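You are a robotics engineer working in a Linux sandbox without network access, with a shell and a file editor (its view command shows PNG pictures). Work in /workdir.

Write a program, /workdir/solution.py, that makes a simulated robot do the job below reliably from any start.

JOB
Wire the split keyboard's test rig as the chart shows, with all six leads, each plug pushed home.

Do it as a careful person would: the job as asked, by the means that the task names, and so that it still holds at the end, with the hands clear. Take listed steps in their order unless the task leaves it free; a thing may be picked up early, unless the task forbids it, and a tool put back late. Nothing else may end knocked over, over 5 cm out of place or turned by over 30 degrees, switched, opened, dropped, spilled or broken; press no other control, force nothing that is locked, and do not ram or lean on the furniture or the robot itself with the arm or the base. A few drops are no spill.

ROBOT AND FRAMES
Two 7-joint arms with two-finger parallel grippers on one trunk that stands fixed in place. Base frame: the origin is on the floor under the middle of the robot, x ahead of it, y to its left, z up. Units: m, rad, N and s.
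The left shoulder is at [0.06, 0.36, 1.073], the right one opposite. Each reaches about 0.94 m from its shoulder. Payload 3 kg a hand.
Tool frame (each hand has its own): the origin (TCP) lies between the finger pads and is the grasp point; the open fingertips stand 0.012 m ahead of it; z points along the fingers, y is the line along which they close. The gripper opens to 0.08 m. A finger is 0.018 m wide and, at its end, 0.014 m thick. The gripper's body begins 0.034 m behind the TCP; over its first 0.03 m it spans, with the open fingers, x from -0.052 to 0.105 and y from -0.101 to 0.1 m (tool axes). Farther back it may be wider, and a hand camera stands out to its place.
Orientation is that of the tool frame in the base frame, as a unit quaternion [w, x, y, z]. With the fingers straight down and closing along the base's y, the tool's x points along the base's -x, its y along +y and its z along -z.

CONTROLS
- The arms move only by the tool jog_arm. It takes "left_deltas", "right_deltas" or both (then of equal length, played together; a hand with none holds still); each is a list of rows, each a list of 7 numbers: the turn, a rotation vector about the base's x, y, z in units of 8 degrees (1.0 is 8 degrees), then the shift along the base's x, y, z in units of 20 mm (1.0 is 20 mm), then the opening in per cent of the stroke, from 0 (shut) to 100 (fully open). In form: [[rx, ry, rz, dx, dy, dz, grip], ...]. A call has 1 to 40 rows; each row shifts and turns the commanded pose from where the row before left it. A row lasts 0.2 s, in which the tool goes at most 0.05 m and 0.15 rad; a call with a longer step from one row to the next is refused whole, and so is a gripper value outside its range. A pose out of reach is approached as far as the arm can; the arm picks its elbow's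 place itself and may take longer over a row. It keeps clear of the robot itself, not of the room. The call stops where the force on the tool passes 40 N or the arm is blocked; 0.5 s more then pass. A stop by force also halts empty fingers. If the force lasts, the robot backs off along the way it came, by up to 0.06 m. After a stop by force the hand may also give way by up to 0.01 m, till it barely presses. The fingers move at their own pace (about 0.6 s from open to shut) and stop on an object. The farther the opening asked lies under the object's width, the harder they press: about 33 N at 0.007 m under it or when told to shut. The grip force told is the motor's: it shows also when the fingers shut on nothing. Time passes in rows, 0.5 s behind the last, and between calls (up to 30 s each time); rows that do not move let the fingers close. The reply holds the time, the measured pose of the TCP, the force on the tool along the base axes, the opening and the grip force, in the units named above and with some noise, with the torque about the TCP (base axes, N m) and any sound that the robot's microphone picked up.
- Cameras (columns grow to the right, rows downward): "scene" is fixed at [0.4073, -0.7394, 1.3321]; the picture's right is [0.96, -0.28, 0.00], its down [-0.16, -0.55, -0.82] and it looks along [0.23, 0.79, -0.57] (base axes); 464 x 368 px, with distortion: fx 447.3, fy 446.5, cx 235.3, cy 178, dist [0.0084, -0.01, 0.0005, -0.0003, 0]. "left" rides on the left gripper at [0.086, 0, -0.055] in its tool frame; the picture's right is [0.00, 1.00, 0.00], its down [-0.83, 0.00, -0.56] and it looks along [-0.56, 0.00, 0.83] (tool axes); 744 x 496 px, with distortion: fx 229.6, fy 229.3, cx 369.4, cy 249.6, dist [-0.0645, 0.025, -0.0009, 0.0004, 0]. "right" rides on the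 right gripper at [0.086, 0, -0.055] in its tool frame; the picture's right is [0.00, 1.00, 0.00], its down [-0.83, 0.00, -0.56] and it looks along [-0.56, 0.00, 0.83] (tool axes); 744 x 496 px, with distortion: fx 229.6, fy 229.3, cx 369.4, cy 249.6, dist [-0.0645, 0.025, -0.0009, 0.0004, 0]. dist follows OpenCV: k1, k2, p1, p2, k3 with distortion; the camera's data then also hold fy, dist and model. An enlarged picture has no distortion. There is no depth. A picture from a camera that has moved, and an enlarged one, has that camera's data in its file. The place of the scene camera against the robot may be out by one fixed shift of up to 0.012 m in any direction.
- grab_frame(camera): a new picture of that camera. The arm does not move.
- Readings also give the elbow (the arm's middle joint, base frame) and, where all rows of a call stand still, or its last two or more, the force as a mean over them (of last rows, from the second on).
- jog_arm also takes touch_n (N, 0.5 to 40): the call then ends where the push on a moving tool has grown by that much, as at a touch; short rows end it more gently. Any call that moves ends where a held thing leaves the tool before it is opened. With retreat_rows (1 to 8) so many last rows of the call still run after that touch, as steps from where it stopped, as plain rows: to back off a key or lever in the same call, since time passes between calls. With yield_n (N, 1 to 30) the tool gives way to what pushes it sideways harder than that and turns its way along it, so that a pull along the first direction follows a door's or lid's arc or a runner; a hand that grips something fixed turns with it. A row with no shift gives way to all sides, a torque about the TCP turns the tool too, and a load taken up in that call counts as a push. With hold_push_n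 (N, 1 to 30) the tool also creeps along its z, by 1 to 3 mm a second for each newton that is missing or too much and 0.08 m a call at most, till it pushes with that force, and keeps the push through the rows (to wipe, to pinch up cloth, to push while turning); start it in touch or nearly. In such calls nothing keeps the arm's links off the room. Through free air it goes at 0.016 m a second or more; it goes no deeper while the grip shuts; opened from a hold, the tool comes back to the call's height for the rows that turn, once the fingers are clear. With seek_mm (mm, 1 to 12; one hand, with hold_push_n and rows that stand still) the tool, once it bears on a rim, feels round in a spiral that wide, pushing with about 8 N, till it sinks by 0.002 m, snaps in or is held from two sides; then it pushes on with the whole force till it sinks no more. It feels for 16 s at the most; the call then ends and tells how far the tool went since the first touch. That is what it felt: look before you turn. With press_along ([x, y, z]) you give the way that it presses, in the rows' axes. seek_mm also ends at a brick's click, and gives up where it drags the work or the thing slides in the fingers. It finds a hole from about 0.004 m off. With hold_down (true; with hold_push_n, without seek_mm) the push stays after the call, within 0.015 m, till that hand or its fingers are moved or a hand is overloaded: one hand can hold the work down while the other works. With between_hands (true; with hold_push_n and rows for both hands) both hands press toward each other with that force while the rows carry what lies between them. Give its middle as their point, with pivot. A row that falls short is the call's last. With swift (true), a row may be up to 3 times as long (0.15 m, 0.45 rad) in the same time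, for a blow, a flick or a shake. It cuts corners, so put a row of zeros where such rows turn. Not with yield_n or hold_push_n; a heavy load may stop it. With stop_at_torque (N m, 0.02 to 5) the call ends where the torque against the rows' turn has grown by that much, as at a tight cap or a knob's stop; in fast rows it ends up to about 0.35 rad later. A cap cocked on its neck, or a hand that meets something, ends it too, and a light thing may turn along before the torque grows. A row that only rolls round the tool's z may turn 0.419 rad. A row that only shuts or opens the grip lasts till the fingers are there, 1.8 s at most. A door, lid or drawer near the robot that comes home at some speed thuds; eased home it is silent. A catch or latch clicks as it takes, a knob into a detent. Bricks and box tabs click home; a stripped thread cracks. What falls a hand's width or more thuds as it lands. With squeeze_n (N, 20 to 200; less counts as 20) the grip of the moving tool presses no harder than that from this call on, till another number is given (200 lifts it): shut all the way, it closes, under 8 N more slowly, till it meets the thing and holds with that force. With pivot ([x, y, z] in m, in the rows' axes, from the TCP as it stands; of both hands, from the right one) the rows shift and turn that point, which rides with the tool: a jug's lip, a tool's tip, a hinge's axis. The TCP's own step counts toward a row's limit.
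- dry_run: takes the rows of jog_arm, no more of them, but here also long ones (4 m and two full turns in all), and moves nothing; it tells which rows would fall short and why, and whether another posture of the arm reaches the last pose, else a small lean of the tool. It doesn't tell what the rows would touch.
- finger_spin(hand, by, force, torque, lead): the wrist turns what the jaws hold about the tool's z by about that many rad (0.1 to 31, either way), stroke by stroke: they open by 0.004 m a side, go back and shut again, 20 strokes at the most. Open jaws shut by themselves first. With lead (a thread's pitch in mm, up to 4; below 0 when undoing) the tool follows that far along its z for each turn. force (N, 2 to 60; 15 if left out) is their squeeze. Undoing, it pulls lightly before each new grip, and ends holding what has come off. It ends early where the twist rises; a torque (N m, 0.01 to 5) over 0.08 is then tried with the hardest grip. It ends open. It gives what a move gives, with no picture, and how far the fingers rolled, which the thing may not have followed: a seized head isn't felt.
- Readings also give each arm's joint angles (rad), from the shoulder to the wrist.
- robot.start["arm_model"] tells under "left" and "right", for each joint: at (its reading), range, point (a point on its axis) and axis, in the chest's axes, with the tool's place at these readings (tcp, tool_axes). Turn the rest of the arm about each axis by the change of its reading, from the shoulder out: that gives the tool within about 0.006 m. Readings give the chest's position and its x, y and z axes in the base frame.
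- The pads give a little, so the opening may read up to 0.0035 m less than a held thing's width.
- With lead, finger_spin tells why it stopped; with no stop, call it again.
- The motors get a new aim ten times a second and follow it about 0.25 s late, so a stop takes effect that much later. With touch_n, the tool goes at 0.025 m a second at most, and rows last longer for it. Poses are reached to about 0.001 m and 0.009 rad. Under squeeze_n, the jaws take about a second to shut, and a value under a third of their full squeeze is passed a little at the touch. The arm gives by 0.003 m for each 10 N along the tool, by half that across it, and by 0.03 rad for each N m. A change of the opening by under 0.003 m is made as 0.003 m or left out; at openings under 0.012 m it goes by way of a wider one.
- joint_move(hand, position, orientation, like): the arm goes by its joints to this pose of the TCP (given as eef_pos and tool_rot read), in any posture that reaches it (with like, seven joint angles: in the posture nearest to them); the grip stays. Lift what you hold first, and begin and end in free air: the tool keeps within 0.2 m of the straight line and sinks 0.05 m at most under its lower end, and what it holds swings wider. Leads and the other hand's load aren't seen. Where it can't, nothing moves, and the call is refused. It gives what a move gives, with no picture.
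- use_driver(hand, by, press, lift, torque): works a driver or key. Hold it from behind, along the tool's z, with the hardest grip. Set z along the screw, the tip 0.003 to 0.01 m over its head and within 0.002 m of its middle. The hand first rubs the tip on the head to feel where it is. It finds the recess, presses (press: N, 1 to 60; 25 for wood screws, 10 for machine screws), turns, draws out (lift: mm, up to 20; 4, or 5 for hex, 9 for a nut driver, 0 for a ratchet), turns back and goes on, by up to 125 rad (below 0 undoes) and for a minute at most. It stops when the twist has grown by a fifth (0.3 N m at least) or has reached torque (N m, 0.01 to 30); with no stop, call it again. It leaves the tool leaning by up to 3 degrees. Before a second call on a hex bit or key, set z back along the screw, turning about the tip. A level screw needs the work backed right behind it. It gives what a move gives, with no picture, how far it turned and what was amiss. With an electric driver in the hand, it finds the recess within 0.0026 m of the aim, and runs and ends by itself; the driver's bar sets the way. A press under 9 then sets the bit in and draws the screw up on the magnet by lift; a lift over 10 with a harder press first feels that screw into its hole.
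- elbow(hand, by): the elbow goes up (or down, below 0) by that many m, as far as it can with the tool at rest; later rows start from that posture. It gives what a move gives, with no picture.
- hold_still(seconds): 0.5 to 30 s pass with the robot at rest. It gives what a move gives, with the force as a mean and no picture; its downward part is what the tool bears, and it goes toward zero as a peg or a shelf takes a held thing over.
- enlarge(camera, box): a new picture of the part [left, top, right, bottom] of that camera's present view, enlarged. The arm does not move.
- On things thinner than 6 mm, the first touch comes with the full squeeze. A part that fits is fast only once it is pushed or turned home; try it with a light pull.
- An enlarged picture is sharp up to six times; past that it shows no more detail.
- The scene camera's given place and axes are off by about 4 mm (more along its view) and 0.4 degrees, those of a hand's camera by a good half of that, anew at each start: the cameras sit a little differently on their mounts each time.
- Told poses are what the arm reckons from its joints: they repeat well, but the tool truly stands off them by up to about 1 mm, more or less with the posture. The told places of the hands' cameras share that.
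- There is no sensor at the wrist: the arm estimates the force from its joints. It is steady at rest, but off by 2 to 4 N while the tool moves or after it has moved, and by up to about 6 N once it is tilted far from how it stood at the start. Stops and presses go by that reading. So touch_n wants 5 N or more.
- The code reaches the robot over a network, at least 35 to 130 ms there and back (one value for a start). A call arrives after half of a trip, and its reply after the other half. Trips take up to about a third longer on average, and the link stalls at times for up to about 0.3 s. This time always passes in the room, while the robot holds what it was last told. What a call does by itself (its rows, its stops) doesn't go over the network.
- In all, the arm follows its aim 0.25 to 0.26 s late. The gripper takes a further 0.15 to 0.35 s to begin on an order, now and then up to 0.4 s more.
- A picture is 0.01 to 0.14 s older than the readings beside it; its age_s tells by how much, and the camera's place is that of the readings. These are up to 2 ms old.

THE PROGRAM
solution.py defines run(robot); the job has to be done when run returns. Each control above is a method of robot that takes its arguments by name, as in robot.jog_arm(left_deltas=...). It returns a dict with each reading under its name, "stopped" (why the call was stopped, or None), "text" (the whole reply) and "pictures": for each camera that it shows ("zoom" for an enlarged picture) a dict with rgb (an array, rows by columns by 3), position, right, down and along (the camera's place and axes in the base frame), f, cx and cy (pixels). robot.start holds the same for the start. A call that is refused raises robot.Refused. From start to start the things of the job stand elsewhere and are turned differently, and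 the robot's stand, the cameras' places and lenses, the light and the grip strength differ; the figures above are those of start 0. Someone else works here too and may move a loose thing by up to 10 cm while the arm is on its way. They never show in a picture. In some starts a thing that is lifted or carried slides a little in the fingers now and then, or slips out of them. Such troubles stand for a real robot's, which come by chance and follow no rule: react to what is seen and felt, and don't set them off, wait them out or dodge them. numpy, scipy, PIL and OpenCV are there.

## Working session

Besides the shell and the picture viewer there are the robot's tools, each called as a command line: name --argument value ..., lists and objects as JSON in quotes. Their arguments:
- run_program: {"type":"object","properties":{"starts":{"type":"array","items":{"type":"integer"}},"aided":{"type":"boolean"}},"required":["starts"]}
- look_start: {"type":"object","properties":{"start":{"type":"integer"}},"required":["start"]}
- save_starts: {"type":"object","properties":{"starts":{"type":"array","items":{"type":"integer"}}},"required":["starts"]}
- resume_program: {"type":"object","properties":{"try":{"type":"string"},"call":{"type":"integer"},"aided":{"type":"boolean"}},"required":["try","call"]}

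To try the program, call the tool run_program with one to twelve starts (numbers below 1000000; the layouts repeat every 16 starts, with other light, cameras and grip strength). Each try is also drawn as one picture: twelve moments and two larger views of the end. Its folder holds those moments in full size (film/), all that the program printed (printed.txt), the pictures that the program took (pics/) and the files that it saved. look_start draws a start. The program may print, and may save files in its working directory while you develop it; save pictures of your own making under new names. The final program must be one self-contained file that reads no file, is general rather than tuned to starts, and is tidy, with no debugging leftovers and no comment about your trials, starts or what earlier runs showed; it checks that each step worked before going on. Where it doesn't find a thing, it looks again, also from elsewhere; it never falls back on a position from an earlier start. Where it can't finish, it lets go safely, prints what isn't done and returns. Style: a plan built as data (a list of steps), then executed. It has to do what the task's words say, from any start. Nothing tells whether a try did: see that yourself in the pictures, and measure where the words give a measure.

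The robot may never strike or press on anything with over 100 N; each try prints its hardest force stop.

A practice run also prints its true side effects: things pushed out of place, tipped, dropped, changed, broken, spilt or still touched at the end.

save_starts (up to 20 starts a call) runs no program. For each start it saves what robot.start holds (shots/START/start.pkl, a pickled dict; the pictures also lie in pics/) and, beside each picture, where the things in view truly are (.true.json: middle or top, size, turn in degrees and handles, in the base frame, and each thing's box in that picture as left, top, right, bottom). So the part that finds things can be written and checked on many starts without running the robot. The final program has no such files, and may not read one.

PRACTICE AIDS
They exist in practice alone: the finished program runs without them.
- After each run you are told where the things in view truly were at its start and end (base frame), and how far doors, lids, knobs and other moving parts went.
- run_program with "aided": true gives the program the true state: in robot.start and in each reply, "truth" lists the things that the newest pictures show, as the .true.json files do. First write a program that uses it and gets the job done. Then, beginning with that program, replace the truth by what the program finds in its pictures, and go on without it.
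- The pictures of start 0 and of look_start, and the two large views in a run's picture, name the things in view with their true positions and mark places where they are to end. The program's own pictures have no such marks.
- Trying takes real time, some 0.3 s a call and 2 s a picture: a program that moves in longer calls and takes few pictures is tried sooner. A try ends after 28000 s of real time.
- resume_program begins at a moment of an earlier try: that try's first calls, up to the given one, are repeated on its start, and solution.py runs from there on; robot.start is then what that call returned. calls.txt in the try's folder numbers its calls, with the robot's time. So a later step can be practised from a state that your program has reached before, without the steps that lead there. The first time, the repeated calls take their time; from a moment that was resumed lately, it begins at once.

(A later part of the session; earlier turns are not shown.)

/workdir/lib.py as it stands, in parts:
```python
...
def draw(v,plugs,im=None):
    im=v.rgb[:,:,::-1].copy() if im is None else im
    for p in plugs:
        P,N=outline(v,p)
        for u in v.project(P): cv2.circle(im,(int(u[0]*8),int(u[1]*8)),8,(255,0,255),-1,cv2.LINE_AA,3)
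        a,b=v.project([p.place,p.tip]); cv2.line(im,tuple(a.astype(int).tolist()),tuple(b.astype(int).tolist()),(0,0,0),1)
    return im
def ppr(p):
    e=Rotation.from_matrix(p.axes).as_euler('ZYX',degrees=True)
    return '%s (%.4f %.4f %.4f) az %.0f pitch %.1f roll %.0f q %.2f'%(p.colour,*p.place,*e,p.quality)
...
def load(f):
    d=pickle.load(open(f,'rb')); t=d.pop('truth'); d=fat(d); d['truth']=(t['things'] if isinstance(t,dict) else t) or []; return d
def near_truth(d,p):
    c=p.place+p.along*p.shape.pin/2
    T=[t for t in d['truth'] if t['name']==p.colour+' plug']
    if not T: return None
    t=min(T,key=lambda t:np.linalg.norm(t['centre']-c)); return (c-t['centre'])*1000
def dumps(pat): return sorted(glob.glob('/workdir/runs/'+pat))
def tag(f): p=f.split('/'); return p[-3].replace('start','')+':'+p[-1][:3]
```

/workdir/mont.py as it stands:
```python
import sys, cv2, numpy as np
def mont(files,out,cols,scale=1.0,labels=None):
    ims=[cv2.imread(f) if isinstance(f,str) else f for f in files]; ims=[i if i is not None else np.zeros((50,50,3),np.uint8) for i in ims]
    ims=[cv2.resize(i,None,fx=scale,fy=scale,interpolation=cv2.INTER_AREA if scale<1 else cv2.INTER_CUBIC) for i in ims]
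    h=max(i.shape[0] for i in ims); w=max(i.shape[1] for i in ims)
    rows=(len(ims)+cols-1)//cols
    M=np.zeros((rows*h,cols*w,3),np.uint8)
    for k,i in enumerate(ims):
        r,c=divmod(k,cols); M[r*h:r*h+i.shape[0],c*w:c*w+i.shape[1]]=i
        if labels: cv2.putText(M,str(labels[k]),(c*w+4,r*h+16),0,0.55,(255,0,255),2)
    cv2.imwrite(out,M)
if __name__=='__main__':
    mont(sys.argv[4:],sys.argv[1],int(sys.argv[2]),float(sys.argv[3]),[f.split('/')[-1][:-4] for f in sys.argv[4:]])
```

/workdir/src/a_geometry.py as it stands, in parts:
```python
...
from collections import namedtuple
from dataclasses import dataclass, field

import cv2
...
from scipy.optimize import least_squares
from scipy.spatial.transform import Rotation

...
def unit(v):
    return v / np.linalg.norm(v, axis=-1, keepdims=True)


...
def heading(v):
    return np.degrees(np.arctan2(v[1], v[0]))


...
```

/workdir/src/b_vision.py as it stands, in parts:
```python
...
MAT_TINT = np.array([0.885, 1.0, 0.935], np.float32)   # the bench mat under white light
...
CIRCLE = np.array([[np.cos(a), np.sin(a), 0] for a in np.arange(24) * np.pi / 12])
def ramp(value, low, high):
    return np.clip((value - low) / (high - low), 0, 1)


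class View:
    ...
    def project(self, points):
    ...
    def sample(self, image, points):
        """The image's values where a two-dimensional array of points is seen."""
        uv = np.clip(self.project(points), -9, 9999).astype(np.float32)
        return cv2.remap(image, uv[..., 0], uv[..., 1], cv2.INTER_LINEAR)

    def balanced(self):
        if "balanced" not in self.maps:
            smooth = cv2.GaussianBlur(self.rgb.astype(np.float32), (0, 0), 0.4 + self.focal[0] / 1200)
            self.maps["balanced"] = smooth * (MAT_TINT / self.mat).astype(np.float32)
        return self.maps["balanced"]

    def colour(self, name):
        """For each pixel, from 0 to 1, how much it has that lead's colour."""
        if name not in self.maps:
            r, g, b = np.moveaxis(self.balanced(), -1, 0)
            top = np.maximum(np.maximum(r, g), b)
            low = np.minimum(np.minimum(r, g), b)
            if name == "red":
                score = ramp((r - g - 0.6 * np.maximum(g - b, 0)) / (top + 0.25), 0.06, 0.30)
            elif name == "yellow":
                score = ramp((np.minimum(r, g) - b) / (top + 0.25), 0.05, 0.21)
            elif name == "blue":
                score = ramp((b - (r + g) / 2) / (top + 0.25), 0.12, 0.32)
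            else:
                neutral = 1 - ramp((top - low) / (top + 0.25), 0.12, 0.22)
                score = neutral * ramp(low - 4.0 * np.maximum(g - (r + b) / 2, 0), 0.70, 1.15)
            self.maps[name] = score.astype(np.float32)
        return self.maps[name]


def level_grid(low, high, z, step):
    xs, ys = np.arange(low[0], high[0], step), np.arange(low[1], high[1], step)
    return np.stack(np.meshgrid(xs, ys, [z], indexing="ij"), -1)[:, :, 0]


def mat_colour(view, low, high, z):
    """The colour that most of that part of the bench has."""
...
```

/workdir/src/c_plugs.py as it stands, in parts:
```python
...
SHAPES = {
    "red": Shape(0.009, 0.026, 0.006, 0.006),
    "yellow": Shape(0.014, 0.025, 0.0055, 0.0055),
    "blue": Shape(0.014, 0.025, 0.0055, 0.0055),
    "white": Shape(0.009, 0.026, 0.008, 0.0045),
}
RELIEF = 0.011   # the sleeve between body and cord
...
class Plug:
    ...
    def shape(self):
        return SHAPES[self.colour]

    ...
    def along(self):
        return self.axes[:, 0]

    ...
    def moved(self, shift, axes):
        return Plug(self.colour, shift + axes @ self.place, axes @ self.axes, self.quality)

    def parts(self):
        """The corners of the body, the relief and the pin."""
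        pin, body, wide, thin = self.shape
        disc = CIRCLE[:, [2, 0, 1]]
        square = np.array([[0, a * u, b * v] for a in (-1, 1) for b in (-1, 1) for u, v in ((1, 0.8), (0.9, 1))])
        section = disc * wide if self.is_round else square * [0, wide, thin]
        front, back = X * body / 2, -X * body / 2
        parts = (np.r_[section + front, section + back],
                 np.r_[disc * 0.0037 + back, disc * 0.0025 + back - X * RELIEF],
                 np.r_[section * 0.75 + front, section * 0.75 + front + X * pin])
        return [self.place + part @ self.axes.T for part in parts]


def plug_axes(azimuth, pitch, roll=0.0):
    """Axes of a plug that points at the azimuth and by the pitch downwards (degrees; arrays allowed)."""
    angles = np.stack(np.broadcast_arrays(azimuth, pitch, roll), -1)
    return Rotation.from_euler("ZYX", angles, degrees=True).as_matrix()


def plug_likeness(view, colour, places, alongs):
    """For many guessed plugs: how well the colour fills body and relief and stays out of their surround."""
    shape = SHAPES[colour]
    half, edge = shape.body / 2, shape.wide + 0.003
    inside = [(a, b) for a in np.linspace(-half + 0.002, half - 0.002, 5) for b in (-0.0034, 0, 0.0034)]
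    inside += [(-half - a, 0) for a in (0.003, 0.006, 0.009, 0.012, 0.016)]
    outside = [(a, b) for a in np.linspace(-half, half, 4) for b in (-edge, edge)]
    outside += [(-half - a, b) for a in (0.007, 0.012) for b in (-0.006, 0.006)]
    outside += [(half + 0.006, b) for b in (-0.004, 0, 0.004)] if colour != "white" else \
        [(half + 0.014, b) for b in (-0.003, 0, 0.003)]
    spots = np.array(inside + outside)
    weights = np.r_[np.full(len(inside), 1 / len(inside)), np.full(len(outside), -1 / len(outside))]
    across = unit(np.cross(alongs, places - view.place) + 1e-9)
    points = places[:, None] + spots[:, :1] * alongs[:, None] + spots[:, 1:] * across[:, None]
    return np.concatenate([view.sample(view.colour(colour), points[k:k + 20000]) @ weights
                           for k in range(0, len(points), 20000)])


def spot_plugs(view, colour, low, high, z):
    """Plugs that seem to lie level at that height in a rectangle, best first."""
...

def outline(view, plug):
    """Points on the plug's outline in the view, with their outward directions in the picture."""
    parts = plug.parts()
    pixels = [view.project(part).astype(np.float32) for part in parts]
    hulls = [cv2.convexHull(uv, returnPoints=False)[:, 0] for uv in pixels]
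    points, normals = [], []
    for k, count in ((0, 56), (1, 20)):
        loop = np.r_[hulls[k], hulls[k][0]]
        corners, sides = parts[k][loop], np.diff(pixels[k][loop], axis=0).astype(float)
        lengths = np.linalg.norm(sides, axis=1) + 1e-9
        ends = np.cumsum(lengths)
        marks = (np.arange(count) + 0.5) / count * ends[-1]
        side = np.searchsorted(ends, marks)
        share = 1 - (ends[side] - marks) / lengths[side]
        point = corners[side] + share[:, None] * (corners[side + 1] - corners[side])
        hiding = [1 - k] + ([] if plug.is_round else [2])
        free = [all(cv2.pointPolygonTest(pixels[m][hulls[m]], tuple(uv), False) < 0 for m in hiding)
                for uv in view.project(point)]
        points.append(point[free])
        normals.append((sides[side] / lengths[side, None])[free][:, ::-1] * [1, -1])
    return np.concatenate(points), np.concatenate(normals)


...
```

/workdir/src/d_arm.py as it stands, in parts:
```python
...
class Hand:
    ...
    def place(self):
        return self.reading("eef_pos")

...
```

View /workdir/view/a.png

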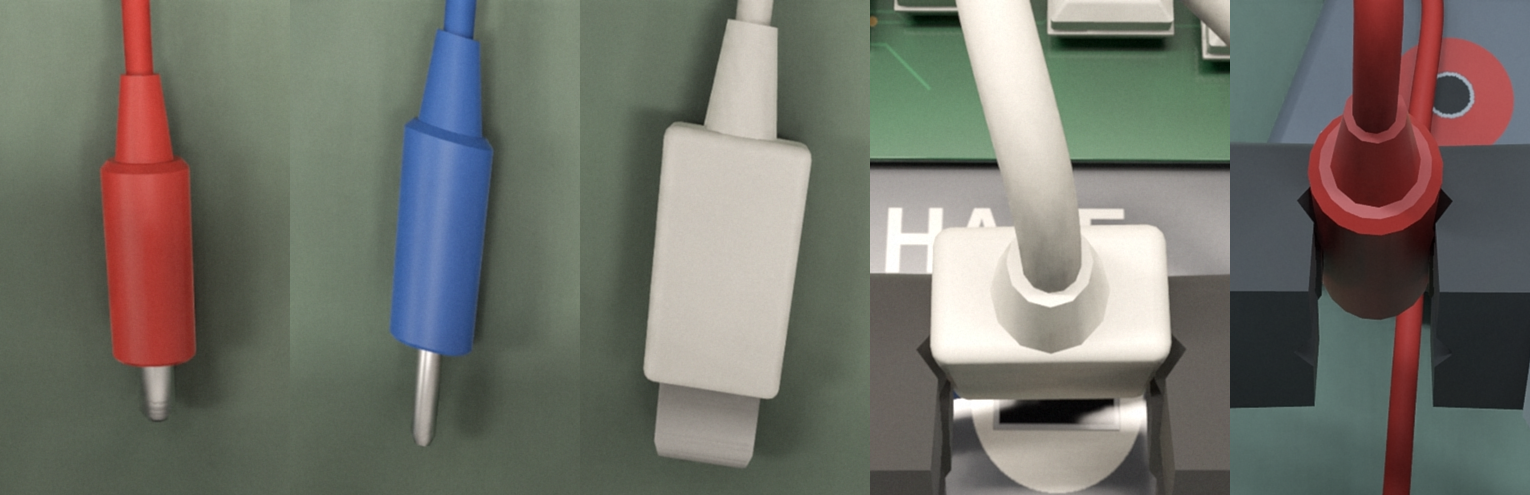

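```bash
cd /workdir; cp src/c_plugs.py old_c_plugs.py; python - <<'E'
p='src/b_vision.py'; s=open(p).read()
a=s.index('    def balanced(self):'); b=s.index('def level_grid')
s=s[:a]+'''    def balanced(self):
        if "balanced" not in self.maps:
            smooth = cv2.GaussianBlur(self.rgb.astype(np.float32), (0, 0), 0.4 + self.focal[0] / 1200)
            self.maps["balanced"] = smooth * (MAT_TINT / self.mat).astype(np.float32)
        return self.maps["balanced"]

    def tint(self, name):
        """For each pixel, how far it leans towards that lead's colour, and its brightness on a log scale."""
        if ("tint", name) not in self.maps:
            r, g, b = np.moveaxis(self.balanced(), -1, 0)
            level = np.maximum(np.maximum(r, g), b) + 0.25
            if name == "red":
                lean = r - g - 0.6 * np.maximum(g - b, 0)
            elif name == "yellow":
                lean = 1.3 * (np.minimum(r, g) - b)
            elif name == "blue":
                lean = b - (r + g) / 2 - 0.05 * level
            else:
                cast = np.maximum(np.ptp([r, g, b], axis=0) - 0.1 * level, 0) + 3 * np.maximum(g - (r + b) / 2, 0)
                lean = level * (0.12 + 0.4 * np.log(level)) - cast
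            self.maps["tint", name] = np.dstack([lean / level, np.log(level - 0.15)]).astype(np.float32)
        return self.maps["tint", name]

    def colour(self, name):
        """For each pixel, from 0 to 1, how much it has that lead's colour."""
        if name not in self.maps:
            self.maps[name] = ramp(self.tint(name)[..., 0], 0.06, 0.28)
        return self.maps[name]


'''+s[b:]
open(p,'w').write(s)
p='src/a_geometry.py'; s=open(p).read()
s=s.replace("from scipy.spatial.transform","from scipy.spatial import ConvexHull\nfrom scipy.spatial.transform").replace("from dataclasses import dataclass, field","from dataclasses import dataclass\nfrom functools import lru_cache")
open(p,'w').write(s)
p='src/c_plugs.py'; s=open(p).read()
a=s.index('    def parts(self):'); b=s.index('def plug_axes')
s=s[:a].rstrip()+'\n\n\n'+s[b:]
a=s.index('def outline(')
s=s[:a]+'''@lru_cache
def plug_edges(colour):
    """Short pieces of the edges of body and relief: their middles, their spans and the normals of their two faces."""
    _, body, wide, thin = SHAPES[colour]
    disc = CIRCLE[::2, [2, 0, 1]] * 1.015
    if wide == thin:
        rings = [(body / 2, disc * wide), (0.0015 - body / 2, disc * wide), (-body / 2, disc * wide * 0.8)]
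    else:
        section = np.array([[0, a * wide, b * thin] for a in (-1, 1) for b in (-1, 1)])
        rings = [(end * (body / 2 - 0.0002), section - 0.0002 * np.sign(section)) for end in (-1, 1)]
    pieces = []
    for part in (rings, [(-body / 2, disc * 0.0039), (-body / 2 - RELIEF, disc * 0.0025)]):
        corners = np.concatenate([ring + x * X for x, ring in part])
        hull = ConvexHull(corners)
        for face, k in np.ndindex(hull.neighbors.shape):
            normal, other = hull.equations[[face, hull.neighbors[face, k]], :3]
            start, end = corners[np.delete(hull.simplices[face], k)]
            if face < hull.neighbors[face, k] and normal @ other < 0.999:
                count = int(np.linalg.norm(end - start) / 0.0045) + 1
                span = (end - start) / count * np.sign(np.cross(normal, other) @ (end - start))
                pieces += [(start + (n + 0.5) / count * (end - start), span, normal, other) for n in range(count)]
    return np.array(pieces, np.float32).transpose(1, 0, 2)


def edge_support(view, colour, places, axes, reach, hidden=None):
    """For many guessed poses: the lengths of the edges in sight, and how much of them the picture bears out."""
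    middles, spans, normals, others = plug_edges(colour)
    sights = middles - np.einsum("ni,nij->nj", view.place - places, axes).astype(np.float32)[:, None]
    facing, other_facing = (sights * normals).sum(-1) < 0, (sights * others).sum(-1) < 0
    crease = facing & other_facing & ((normals * others).sum(-1) < 0.75)
    guess, piece = np.nonzero((facing != other_facing) | crease)
    across = np.cross(spans[piece], unit(sights[guess, piece])) * np.where(facing[guess, piece], -1, 1)[:, None]
    points = places[guess] + np.einsum("nij,nj->ni", axes[guess], middles[piece])
    lengths = np.linalg.norm(across, axis=1) * (1 if hidden is None else ~hidden(points))
    outward = reach * np.einsum("nij,nj->ni", axes[guess], unit(across + 1e-9))
    inside, outside = (view.sample(view.tint(colour), points + side * outward) for side in (-1, 1))
    step = inside - outside
    shading = 0.6 * ramp(abs(step[:, 1]), 0.05, 0.3)
    support = np.where(crease[guess, piece], shading, np.maximum(shading, ramp(step[:, 0], 0.02, 0.25)))
    lengths = lengths * np.where(crease[guess, piece], 0.5, 1)
    support = np.minimum(support / np.where(crease[guess, piece], 0.6, 1), ramp(inside[:, 0], -0.03, 0.1))
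    return np.bincount(guess, lengths, len(places)), np.bincount(guess, lengths * support, len(places))


def fit_plug(views, colour, pose, low, high, cost, hidden=None):
    """The plug whose edges best fit the views. pose turns rows of numbers between low and high into places and axes."""
    dice = np.random.default_rng(0)
    trials = dice.uniform(low, high, (3000, len(low)))
    for reach in np.geomspace(0.003, 0.00025, 12):
        places, axes = pose(trials)
        lengths, borne = np.sum([edge_support(view, colour, places, axes, reach, hidden) for view in views], axis=0)
        best = trials[np.argsort(cost(trials) - (borne - 0.3 * lengths) / (0.1 * len(views)))[:40]]
        a, b, c = best[dice.integers(0, len(best), (3, 600))]
        noise = dice.normal(0, 12 * reach, a.shape) * (np.array(high) - low)
        trials = np.r_[best, np.clip(a + dice.uniform(0, 0.8, (600, 1)) * (b - c) + noise, low, high)]
    places, axes = pose(np.median(best[:9], axis=0)[None])
    quality = min(borne[0] / lengths[0] for lengths, borne in
                  (edge_support(view, colour, places, axes, 0.0006, hidden) for view in views))
    return Plug(colour, places[0], axes[0], quality)


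def measure_lying(views, guess):
    """The plug's full pose from two or more views; the guess has to be about right as seen from the first."""
    sight = unit(guess.place - views[0].place)
    across = np.cross(Z, guess.along)
    ways = np.array([guess.along, across, sight / sight[2]])

    def pose(trials):
        return guess.place + trials[:, :3] @ ways, plug_axes(heading(guess.along) + trials[:, 3], *trials[:, 4:].T)

    roll = 0 if guess.is_round else 100
    return fit_plug(views, guess.colour, pose, [-0.01, -0.003, -0.003, -25, -25, -roll], [0.01, 0.003, 0.04, 25, 75, roll],
                    lambda trials: 0)


def measure_held(view, held, place, axes, gap):
    """The plug's pose in the tool frame, from a picture of the fingers and the pose it last had."""
    def pose(trials):
        spin = Rotation.from_euler("YZ", trials[:, 3:], degrees=True).as_matrix()
        return place + (held.place + trials[:, :3]) @ axes.T, axes @ spin @ held.axes

    def hidden(points):
        eye, points = (view.place - place) @ axes, (points - place) @ axes
        entry = eye + (points - eye) * ((eye[0] - 0.009) / (eye[0] - points[:, :1]))
        return (points[:, 0] < 0.008) & (abs(np.c_[entry[:, 1], points[:, 1]]).max(1) > gap / 2 - 0.0003)

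    span = np.array([0.016, 0.002, 0.009, 40, 2])
    plug = fit_plug([view], held.colour, pose, -span, span, lambda trials: 0.04 * abs(trials / span).sum(1), hidden)
    return plug.moved(-axes.T @ place, axes.T)
'''
open(p,'w').write(s)
p='src/b_vision.py'; s=open(p).read()
s=s.replace('''        """The image's values where a two-dimensional array of points is seen."""
        uv = np.clip(self.project(points), -9, 9999).astype(np.float32)
        return cv2.remap(image, uv[..., 0], uv[..., 1], cv2.INTER_LINEAR)''','''        """The image's values where the points are seen."""
        uv = np.clip(self.project(points), -9, 9999).astype(np.float32).reshape(-1, 2)
        rows = np.resize(uv, (len(uv) // 1000 + 1, 1000, 2))
        values = cv2.remap(image, rows, None, cv2.INTER_LINEAR).reshape(-1, *image.shape[2:])
        return values[:len(uv)].reshape(points.shape[:-1] + image.shape[2:])''')
open(p,'w').write(s)
p='src/c_plugs.py'; s=open(p).read()
s=s.replace('''    return np.concatenate([view.sample(view.colour(colour), points[k:k + 20000]) @ weights
                           for k in range(0, len(points), 20000)])''','''    return view.sample(view.colour(colour), points) @ weights''')
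open(p,'w').write(s)
p='lib.py'; s=open(p).read()
s=s.replace("c=p.place+p.along*p.shape.pin/2","c=p.place+p.along*(p.shape.pin-0.011)/2")
s+='''
def outline(v,p):
    m,s,a,b=plug_edges(p.colour); si=m-(v.place-p.place)@p.axes
    fa,fb=(si*a).sum(1)<0,(si*b).sum(1)<0
    k=(fa!=fb)|(fa&fb&((a*b).sum(1)<0.75))
    return p.place+np.r_[m[k]-s[k]/4,m[k]+s[k]/4]@p.axes.T,None
def hpr(p): return '%s ang %.1f q%.2f'%((p.place*1000).round(1),np.degrees(np.arctan2(-p.along[0],p.along[2])),p.quality)
'''
open(p,'w').write(s)
E
cat > t9.py <<'E'
from lib import *
import sys
ims=[];lab=[]
for pat in sys.argv[1:]:
  for f in dumps(pat):
    d=load(f); n=f.split('/')[-1][4:-4]; h=d['args'][0]; V=d['views']; t0=time.time()
    if not V: continue
    if n=='examine':
        g=d['args'][1]; V=V[::-1]
        seen=spot_plugs(V[0],g.colour,g.place-0.035,g.place+0.035,g.place[2])
        if not seen: print(tag(f),'none'); continue
        p=measure_lying(V,min(seen,key=lambda p: np.linalg.norm(p.place-g.place)-0.03*p.quality))
        print(tag(f),ppr(p),near_truth(d,p).round(1),'%.1fs'%(time.time()-t0))
    else:
        q=measure_held(V[0],h.held,h.place,h.axes,h.gap); p=q.moved(h.place,h.axes)
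        print(tag(f),h.held.colour,'was',hpr(h.held),'now',hpr(q),near_truth(d,p).round(1),'%.1fs'%(time.time()-t0))
    for v in V: ims.append(draw(v,[p])); lab.append(tag(f))
mont(ims,'view/a.png',6,0.45,lab)
E
python t9.py '008*/dump/*examine*' '008*/dump/*sight_held*'
```

```text
008_16:030 red (0.6755 0.0473 0.7452) az 1 pitch 0.3 roll 0 q 0.78 [ 0.5  0.3 -0.8] 0.8s
008_17:031 red (0.7247 0.2332 0.7470) az -4 pitch 0.3 roll 0 q 0.83 [-1.3  0.2  1. ] 0.7s
008_17:055 red (0.6446 0.2875 0.7434) az -159 pitch 0.1 roll 0 q 0.23 [-7.5 -2.1 -4.6] 0.8s
008_19:030 red (0.6632 0.0036 0.7473) az 11 pitch -0.1 roll 0 q 0.79 [-1.7  0.5  1.3] 0.8s
008_20:031 red (0.6151 0.1588 0.7454) az 20 pitch -0.1 roll 0 q 0.79 [ 0.2  0.5 -0.6] 0.8s
008_20:059 red (0.6237 0.2776 0.7484) az 94 pitch -19.9 roll -0 q 0.62 [ 1.8 -1.3 -2. ] 0.7s
008_16:041 red was [-1.6  0.  10.2] ang 72.1 q0.00 now [ 5.4 -1.  11. ] ang 100.2 q0.44 [3.7 0.8 5.6] 0.4s
008_17:042 red was [-2.6  0.   8.9] ang 72.2 q0.00 now [2.9 0.3 9.6] ang 51.2 q0.59 [0.9 0.2 5.9] 0.4s
008_17:065 red was [-1.8 -0.  15.2] ang 65.8 q0.00 now [ 5.8 -0.2  8.5] ang 36.5 q0.56 [ 3.7  0.6 -8.7] 0.4s
008_19:041 red was [-2.3 -0.   8.6] ang 71.9 q0.00 now [10.4  0.9  7.6] ang 37.3 q0.53 [-0.7 -0.3 10.4] 0.4s
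008_20:042 red was [-2.9  0.  10.3] ang 72.1 q0.00 now [1.5 0.6 9.1] ang 56.5 q0.59 [0.9 0.5 4.7] 0.4s
```

View /workdir/view/a.png

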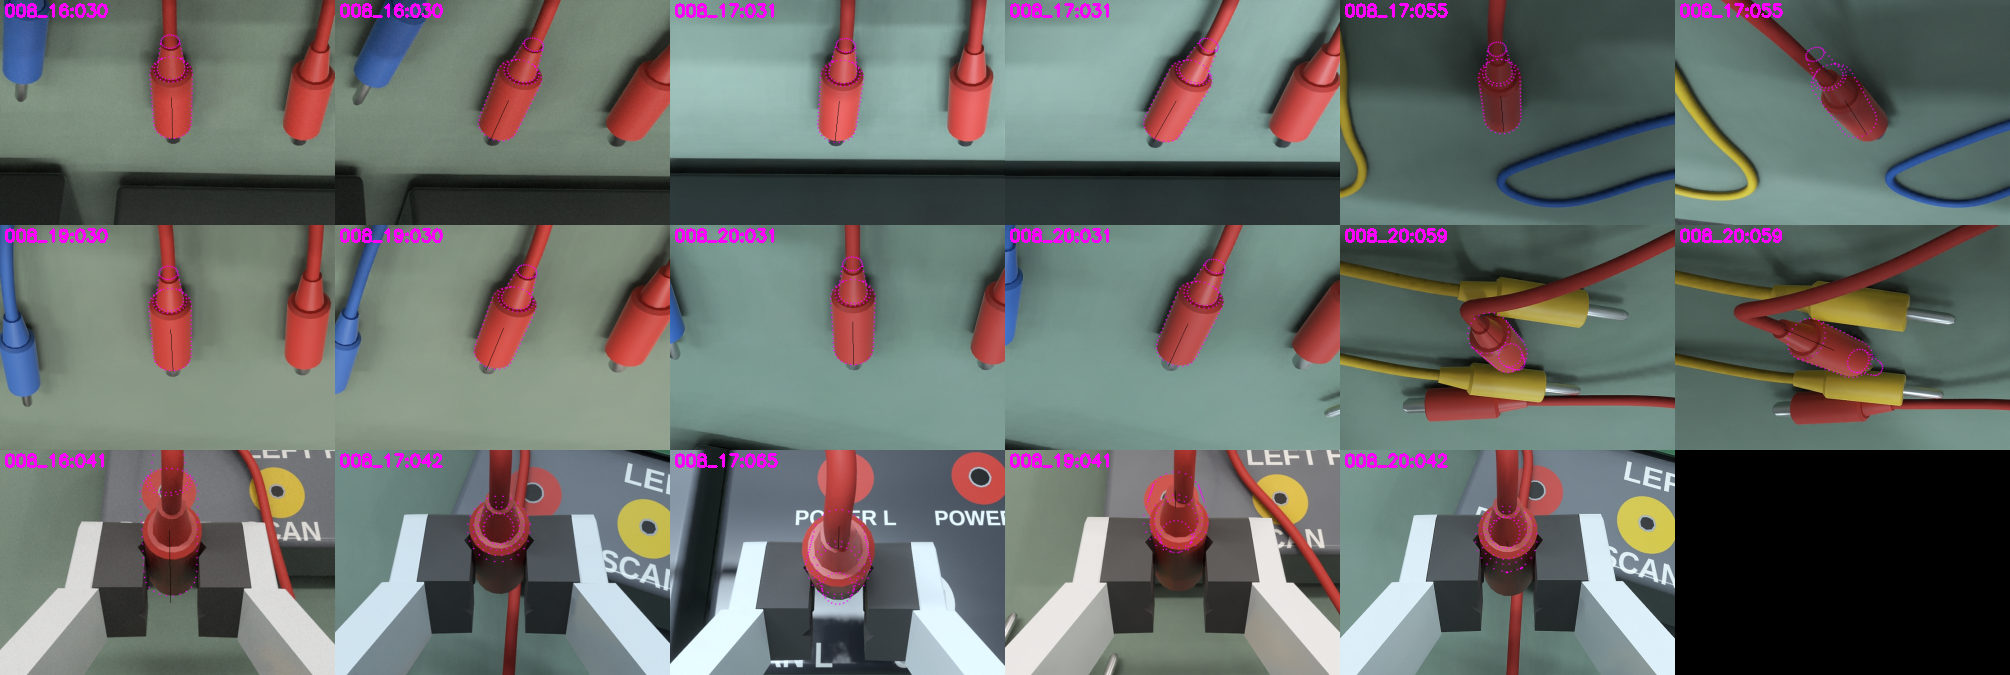

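```bash
cd /workdir; cat > t10.py <<'E'
from lib import *
ims=[]
for f in dumps('008*/dump/*sight_held*'):
    d=load(f); h=d['args'][0]; v=d['views'][0]
    t=v.tint('red'); 
    ims.append(cv2.cvtColor((ramp(t[...,0],-0.15,0.5)*255).astype(np.uint8),cv2.COLOR_GRAY2BGR)[:400,200:550])
for f in dumps('008*/dump/*sight_held*'):
    d=load(f); h=d['args'][0]; v=d['views'][0]
    t=v.tint('red'); 
    ims.append(cv2.cvtColor((ramp(t[...,1],-1.5,1)*255).astype(np.uint8),cv2.COLOR_GRAY2BGR)[:400,200:550])
for f in dumps('008*/dump/*sight_held*'):
    d=load(f); h=d['args'][0]; v=d['views'][0]
    ims.append(draw(v,[h.held.moved(h.place,h.axes)])[:400,200:550]); print(h.mount,(v.place-h.place)@h.axes)
mont(ims,'view/a.png',5,0.9)
E
python t10.py
```

```text
[ 0.0012  0.0019 -0.0007  0.0044 -0.0024  0.0029] [ 0.0875  0.0012 -0.0546]
[ 0.0024  0.0004 -0.0042 -0.0003 -0.0016 -0.0042] [ 0.0876  0.0007 -0.0581]
[ 0.0024  0.0004 -0.0042 -0.0003 -0.0016 -0.0042] [ 0.0877  0.0003 -0.0584]
[ 0.0002  0.0012 -0.005   0.0057  0.0007  0.0026] [ 0.0857  0.0016 -0.0603]
[ 0.0029  0.0016 -0.0022 -0.0039  0.0006 -0.0018] [ 0.0879  0.0018 -0.0556]
```

View /workdir/view/a.png

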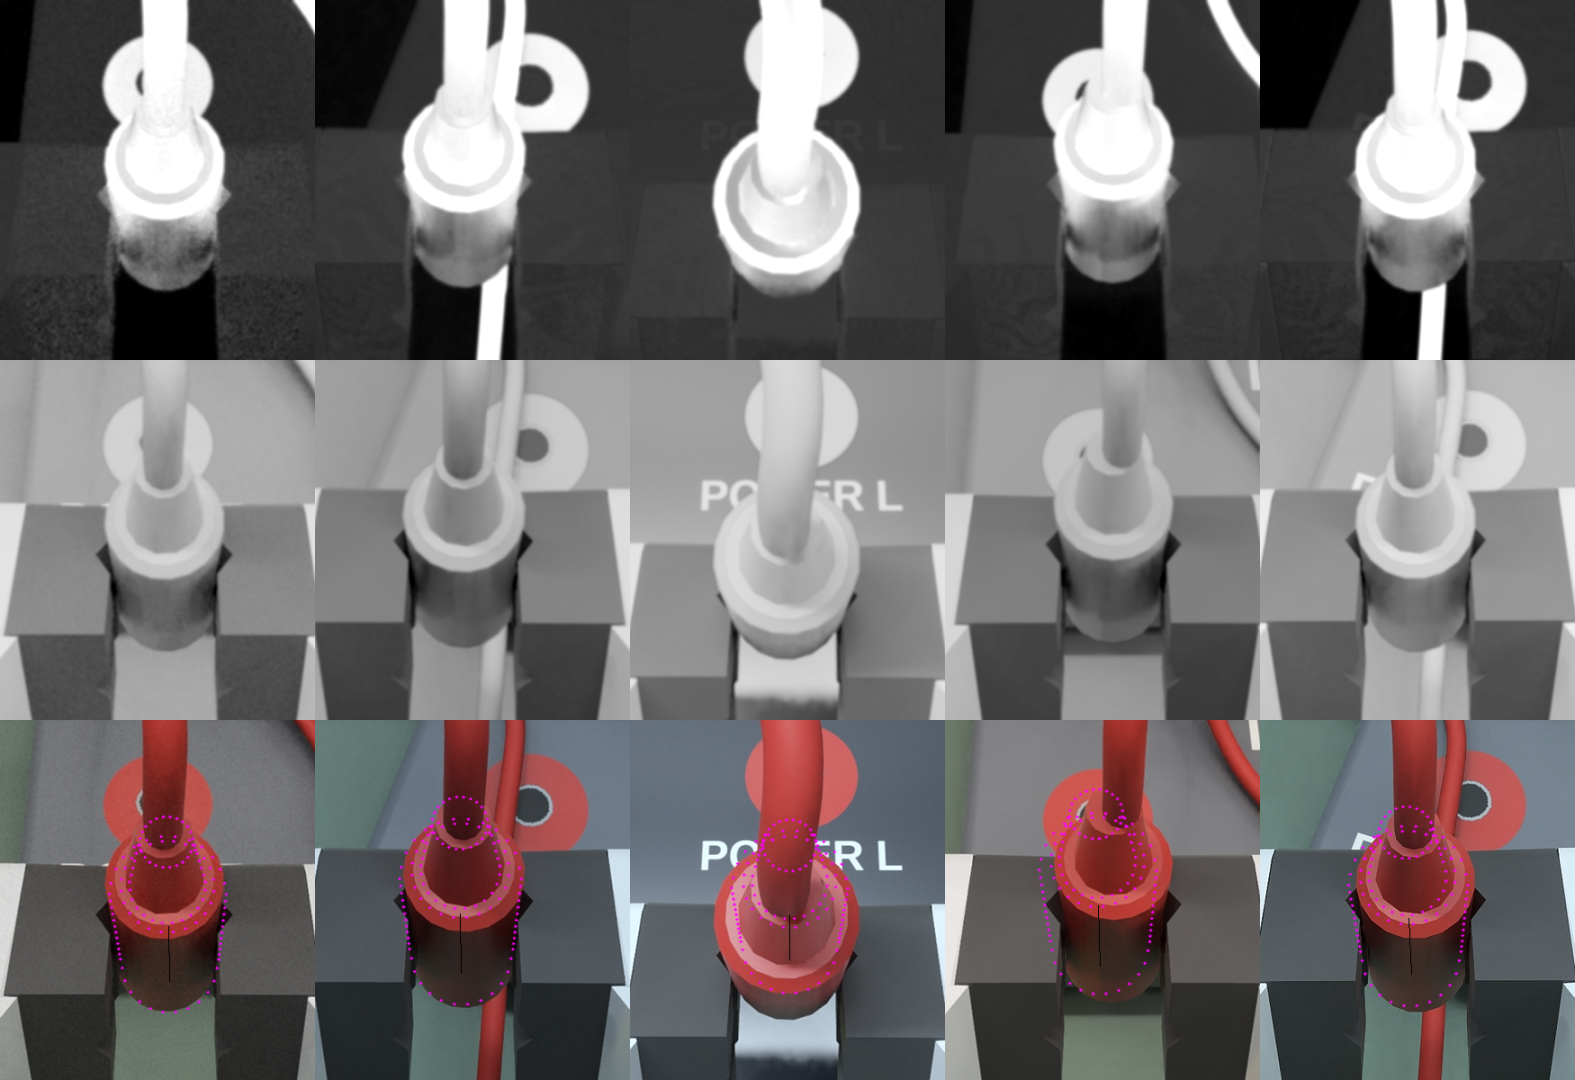

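```bash
cd /workdir; python - <<'E'
p='src/c_plugs.py'; s=open(p).read()
a=s.index('def edge_support(')
s=s[:a]+'''def edge_support(view, colour, places, axes, reach, hidden=None):
    """For many guessed poses: the lengths of the edges in sight, and how much of them the picture bears out."""
    middles, spans, normals, others = plug_edges(colour)
    sights = middles - np.einsum("ni,nij->nj", view.place - places, axes).astype(np.float32)[:, None]
    facing, other_facing = (sights * normals).sum(-1) < 0, (sights * others).sum(-1) < 0
    crease = facing & other_facing & ((normals * others).sum(-1) < 0.8) & (reach < 0.001)
    guess, piece = np.nonzero((facing != other_facing) | crease)
    facing, crease = facing[guess, piece], crease[guess, piece]
    across = np.cross(spans[piece], unit(sights[guess, piece])) * np.where(facing, -1, 1)[:, None]
    points = places[guess] + np.einsum("nij,nj->ni", axes[guess], middles[piece])
    lengths = np.linalg.norm(across, axis=1) * np.where(crease, 0.4, 1) * (1 if hidden is None else ~hidden(points))
    outward = reach * np.einsum("nij,nj->ni", axes[guess], unit(across + 1e-9))
    inside, outside = (view.sample(view.tint(colour), points + side * outward) for side in (-1, 1))
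    step = inside - outside
    shading = ramp(abs(step[:, 1]), 0.05, 0.3) * (reach < 0.001) * np.where(crease, 1, 0.5)
    support = np.maximum(shading, ramp(step[:, 0], 0.02, 0.2)) * ramp(inside[:, 0], -0.06, 0.04)
    return np.bincount(guess, lengths, len(places)), np.bincount(guess, lengths * support, len(places))


def fit_plug(views, colour, pose, low, high, reach, cost=lambda trials: 0, hidden=None):
    """The plug whose edges best fit the views. pose turns rows of numbers between low and high into places and axes."""
    dice = np.random.default_rng(0)
    trials = dice.uniform(low, high, (5000, len(low)))
    for reach in np.geomspace(reach, 0.00025, 13):
        places, axes = pose(trials)
        lengths, borne = np.mean([edge_support(view, colour, places, axes, reach, hidden) for view in views], axis=0)
        best = trials[np.argsort(cost(trials) - (borne - 0.3 * lengths) / 0.1)[:60]]
        a, b, c = best[dice.integers(0, len(best), (3, 600))]
        noise = dice.normal(0, 15 * reach, a.shape) * (np.array(high) - low) * dice.choice([0.3, 1, 5], a.shape, p=[.6, .3, .1])
        trials = np.r_[best, np.clip(a + dice.uniform(0, 0.8, (600, 1)) ** 2 * (b - c) + noise, low, high)]
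    places, axes = pose(np.median(best[:9], axis=0)[None])
    quality = min(borne[0] / lengths[0] for lengths, borne in
                  (edge_support(view, colour, places, axes, 0.0006, hidden) for view in views))
    return Plug(colour, places[0], axes[0], quality)


def measure_lying(views, guess):
    """The plug's full pose from two or more views; the guess has to be about right as seen from the first."""
    sight = unit(guess.place - views[0].place)
    ways = np.array([guess.along, np.cross(Z, guess.along), sight / sight[2]])

    def pose(trials):
        return guess.place + trials[:, :3] @ ways, plug_axes(heading(guess.along) + trials[:, 3], *trials[:, 4:].T)

    roll = 0 if guess.is_round else 100
    return fit_plug(views, guess.colour, pose, [-0.01, -0.003, -0.003, -25, -25, -roll], [0.01, 0.003, 0.04, 25, 75, roll],
                    0.003)


def measure_held(view, held, place, axes, gap):
    """The plug's pose in the tool frame, from a picture of the fingers and the pose it last had."""
    eye, half = (view.place - place) @ axes, held.shape.body / 2
    rear = held.place - half * held.along
    ways = np.array([unit(rear - eye), Y, unit(np.cross(rear - eye, Y))])

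    def pose(trials):
        turned = Rotation.from_euler("YZ", trials[:, 3:], degrees=True).as_matrix() @ held.axes
        return place + (rear + trials[:, :3] @ ways + half * turned[:, :, 0]) @ axes.T, axes @ turned

    def hidden(points):
        points = (points - place) @ axes
        entry = eye + (points - eye) * ((eye[0] - 0.009) / (eye[0] - points[:, :1]))
        return (points[:, 0] < 0.008) & (abs(np.c_[entry[:, 1], points[:, 1]]).max(1) > gap / 2)

    span = np.array([0.016, 0.002, 0.009, 35, 2])
    plug = fit_plug([view], held.colour, pose, -span, span, 0.0013, lambda trials: 0.05 * abs(trials / span).sum(1), hidden)
    return plug.moved(-axes.T @ place, axes.T)
'''
open(p,'w').write(s)
E
sed -i 's/<0.75))/<0.8))/' lib.py
python t9.py '008*/dump/*examine*' '008*/dump/*sight_held*'
```

```text
008_16:030 red (0.6752 0.0473 0.7455) az 0 pitch -0.0 roll 0 q 0.76 [ 0.2  0.3 -0.5] 0.8s
008_17:031 red (0.7246 0.2332 0.7471) az -3 pitch 0.2 roll 0 q 0.79 [-1.4  0.2  1.2] 0.8s
008_17:055 red (0.6483 0.2887 0.7457) az -158 pitch 1.9 roll 0 q 0.19 [-3.8 -0.9 -2.2] 0.8s
008_19:030 red (0.6634 0.0036 0.7471) az 11 pitch -0.4 roll 0 q 0.78 [-1.6  0.4  1.1] 0.9s
008_20:031 red (0.6151 0.1589 0.7454) az 20 pitch -0.0 roll 0 q 0.77 [ 0.2  0.5 -0.6] 0.8s
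008_20:059 red (0.6238 0.2778 0.7486) az 94 pitch -20.0 roll 0 q 0.63 [ 1.9 -1.1 -1.7] 0.8s
008_16:041 red was [-1.6  0.  10.2] ang 72.1 q0.00 now [ 9.2 -0.1  2.5] ang 66.2 q0.67 [-3.8  0.1 12. ] 0.5s
008_17:042 red was [-2.6  0.   8.9] ang 72.2 q0.00 now [-0.9  0.4  7.6] ang 72.4 q0.62 [-1.7 -0.7  3. ] 0.5s
008_17:065 red was [-1.8 -0.  15.2] ang 65.8 q0.00 now [ 9.1 -0.2  3.7] ang 63.3 q0.58 [ 1.1  0.5 -3.7] 0.5s
008_19:041 red was [-2.3 -0.   8.6] ang 71.9 q0.00 now [-0.3  1.6  6.5] ang 74.1 q0.59 [-4.4 -1.   0.7] 0.5s
008_20:042 red was [-2.9  0.  10.3] ang 72.1 q0.00 now [-0.1  0.8  8. ] ang 73.4 q0.63 [-0.2 -0.1  3.5] 0.5s
```

```bash
cd /workdir; ls runs/008_start17/film; python - <<'E'
from lib import *
fs=sorted(glob.glob('runs/008_start17/film/*'))[6:11]
print(cv2.imread(fs[0]).shape)
mont(fs+['runs/008_start17/pics/051_left.png'],'view/a.png',3,0.9)
for n in ('051_lying_plugs','055_examine'):
    d=load(f'runs/008_start17/dump/{n}.pkl'); print([(t['centre'],t['yaw']) for t in d['truth'] if t['name']=='red plug'])
E
```

```text
00_0s.png
01_14s.png
02_28s.png
03_42s.png
04_54s.png
05_66s.png
06_71s.png
07_84s.png
08_97s.png
09_108s.png
10_121s.png
11_135s.png
(400, 640, 3)
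[([0.65, 0.283, 0.748], 111.0), ([0.791, 0.312, 0.793], 113.0), ([0.677, -0.025, 0.746], -94.0), ([0.674, -0.067, 0.746], -94.0)]
[([0.653, 0.29, 0.748], 102.0), ([0.79, 0.315, 0.794], 114.0), ([0.677, -0.025, 0.746], -94.0), ([0.674, -0.067, 0.746], -94.0)][ WARN:0@0.316] global loadsave.cpp:275 findDecoder imread_('runs/008_start17/pics/051_left.png'): can't open/read file: check file path/integrity
```

View /workdir/view/a.png

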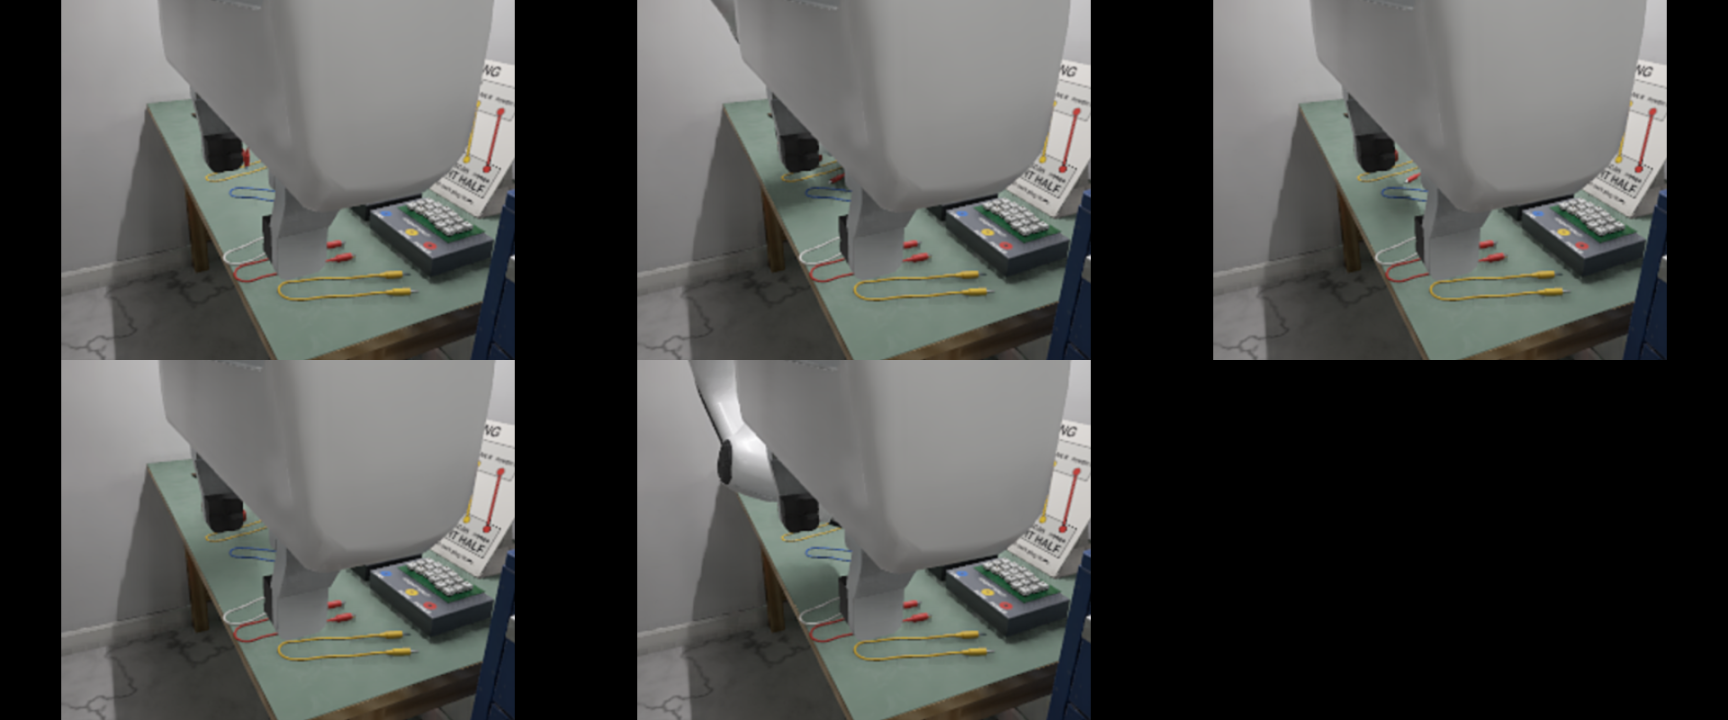

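```bash
cd /workdir; cat > t10.py <<'E'
from lib import *
ims=[]
for f in dumps('008*/dump/*sight_held*'):
    d=load(f); h=d['args'][0]; v=d['views'][0]
    q=measure_held(v,h.held,h.place,h.axes,h.gap); p=q.moved(h.place,h.axes)
    im=cv2.resize(v.rgb[:,:,::-1],None,fx=2,fy=2)
    for u in v.project(outline(v,p)[0]): cv2.circle(im,(int(u[0]*2+1),int(u[1]*2+1)),2,(0,255,0),-1)
    ims.append(im[120:700,560:930])
mont(ims,'view/a.png',5,1)
E
python t10.py
```

```text
(no output)
```

View /workdir/view/a.png

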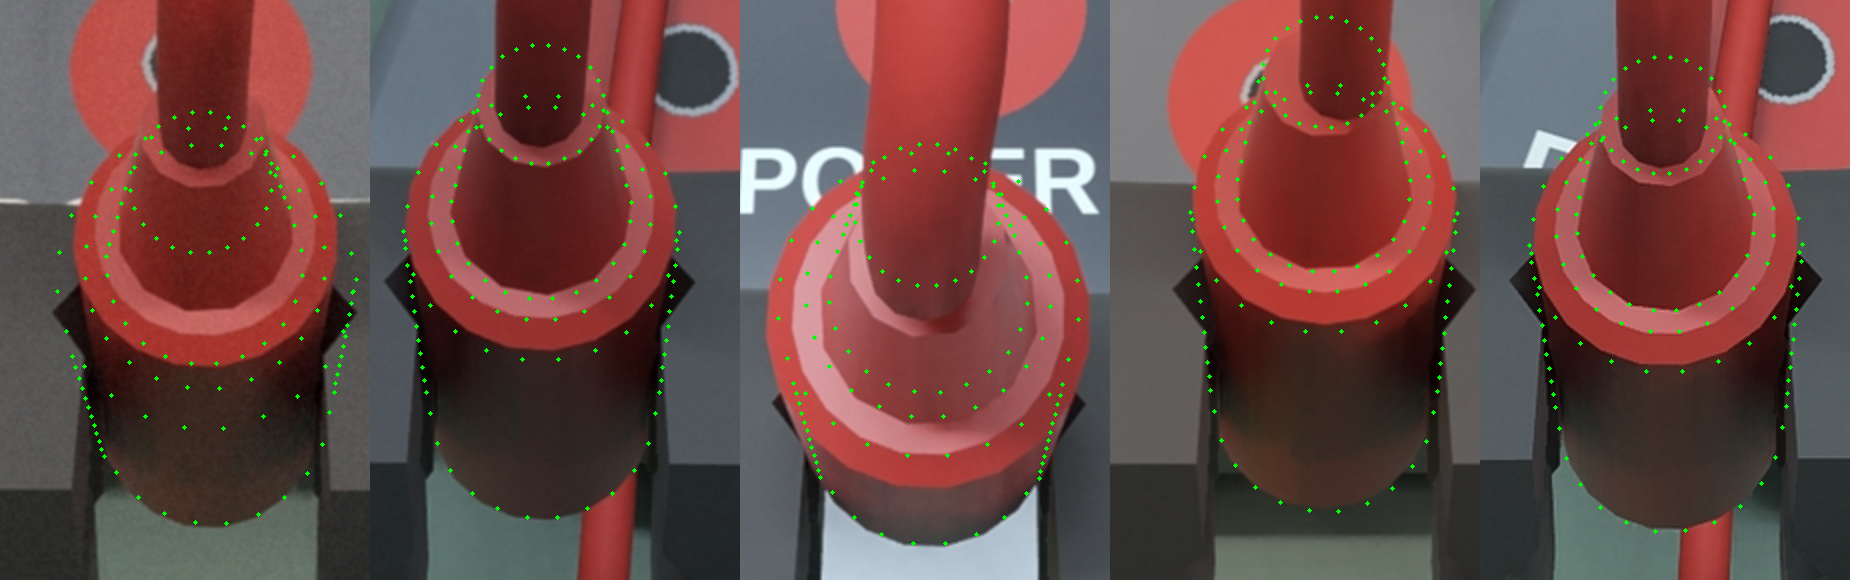

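```bash
cd /workdir; python - <<'E'
p='src/c_plugs.py'; s=open(p).read()
s=s.replace("(0.0015 - body / 2, disc * wide), (-body / 2, disc * wide * 0.8)]","(0.0011 - body / 2, disc * wide), (-body / 2, disc * (wide - 0.0011))]")
a=s.index('def edge_support('); b=s.index('def fit_plug')
s=s[:a]+'''def edge_support(view, colour, places, axes, reach, hidden=None):
    """For many guessed poses: the lengths of the edges in sight, and how much of them the picture bears out."""
    middles, spans, normals, others = plug_edges(colour)
    sights = middles - np.einsum("ni,nij->nj", view.place - places, axes).astype(np.float32)[:, None]
    facing, other_facing = (sights * normals).sum(-1) < 0, (sights * others).sum(-1) < 0
    crease = facing & other_facing & ((normals * others).sum(-1) < 0.8) & (reach < 0.0008)
    under_cord = middles[:, 0] < 0.001 - SHAPES[colour].body / 2 - RELIEF
    guess, piece = np.nonzero((facing != other_facing) & ~under_cord | crease)
    facing, crease = facing[guess, piece], crease[guess, piece]
    across = np.cross(spans[piece], unit(sights[guess, piece])) * np.where(facing, -1, 1)[:, None]
    points = places[guess] + np.einsum("nij,nj->ni", axes[guess], middles[piece])
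    inner = crease | (np.linalg.norm(middles[piece, 1:], axis=1) < 0.0042)
    lengths = np.linalg.norm(across, axis=1) * np.where(inner, 0.4, 1) * (1 if hidden is None else ~hidden(points))
    outward = reach * np.einsum("nij,nj->ni", axes[guess], unit(across + 1e-9))
    inside, outside = (view.sample(view.tint(colour), points + side * outward) for side in (-1, 1))
    step = inside - outside
    shading = ramp(abs(step[:, 1]), 0.03 + 100 * reach, 0.15 + 200 * reach) * (reach < 0.0008) * np.where(inner, 1, 0.4)
    support = np.maximum(shading, ramp(step[:, 0], 0.02, 0.2)) * ramp(inside[:, 0], -0.06, 0.04)
    return np.bincount(guess, lengths, len(places)), np.bincount(guess, lengths * support, len(places))


'''+s[b:]
s=s.replace("return (points[:, 0] < 0.008) & (abs(np.c_[entry[:, 1], points[:, 1]]).max(1) > gap / 2)","return (points[:, 0] < 0.009) & (abs(np.c_[entry[:, 1], points[:, 1]]).max(1) > gap / 2 - 0.0005)")
s=s.replace("edge_support(view, colour, places, axes, 0.0006, hidden)","edge_support(view, colour, places, axes, 0.0004, hidden)")
s=s.replace("span = np.array([0.016, 0.002, 0.009, 35, 2])","span = np.array([0.02, 0.002, 0.009, 35, 2])")
open(p,'w').write(s)
E
python t9.py '008*/dump/*examine*' '008*/dump/*sight_held*'; python t10.py
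```

```text
008_16:030 red (0.6755 0.0473 0.7452) az 0 pitch 0.2 roll 0 q 0.84 [ 0.5  0.3 -0.8] 0.9s
008_17:031 red (0.7252 0.2332 0.7467) az -3 pitch -0.4 roll -0 q 0.82 [-0.8  0.3  0.7] 0.8s
008_17:055 red (0.6445 0.2873 0.7435) az -158 pitch 1.9 roll 0 q 0.25 [-7.6 -2.3 -4.5] 0.8s
008_19:030 red (0.6632 0.0036 0.7473) az 11 pitch -0.5 roll 0 q 0.78 [-1.7  0.4  1.2] 0.8s
008_20:031 red (0.6151 0.1587 0.7456) az 20 pitch 0.7 roll 0 q 0.82 [ 0.2  0.4 -0.4] 0.8s
008_20:059 red (0.6237 0.2781 0.7486) az 94 pitch -20.0 roll 0 q 0.69 [ 1.8 -0.9 -1.7] 0.8s
008_16:041 red was [-1.6  0.  10.2] ang 72.1 q0.00 now [ 8.2 -0.2  3.2] ang 66.8 q0.69 [-3.5  0.1 10.9] 0.5s
008_17:042 red was [-2.6  0.   8.9] ang 72.2 q0.00 now [ 1.4  0.3 12.3] ang 48.1 q0.59 [2.9 0.8 3.6] 0.5s
008_17:065 red was [-1.8 -0.  15.2] ang 65.8 q0.00 now [11.9 -0.1  1.1] ang 60.1 q0.73 [-0.2  0.4 -0. ] 0.5s
008_19:041 red was [-2.3 -0.   8.6] ang 71.9 q0.00 now [ 5.3  0.6 10. ] ang 59.6 q0.53 [ 0.5 -0.1  5. ] 0.5s
008_20:042 red was [-2.9  0.  10.3] ang 72.1 q0.00 now [0.5 0.8 7.7] ang 72.9 q0.70 [-0.3 -0.1  4.1] 0.4s
```

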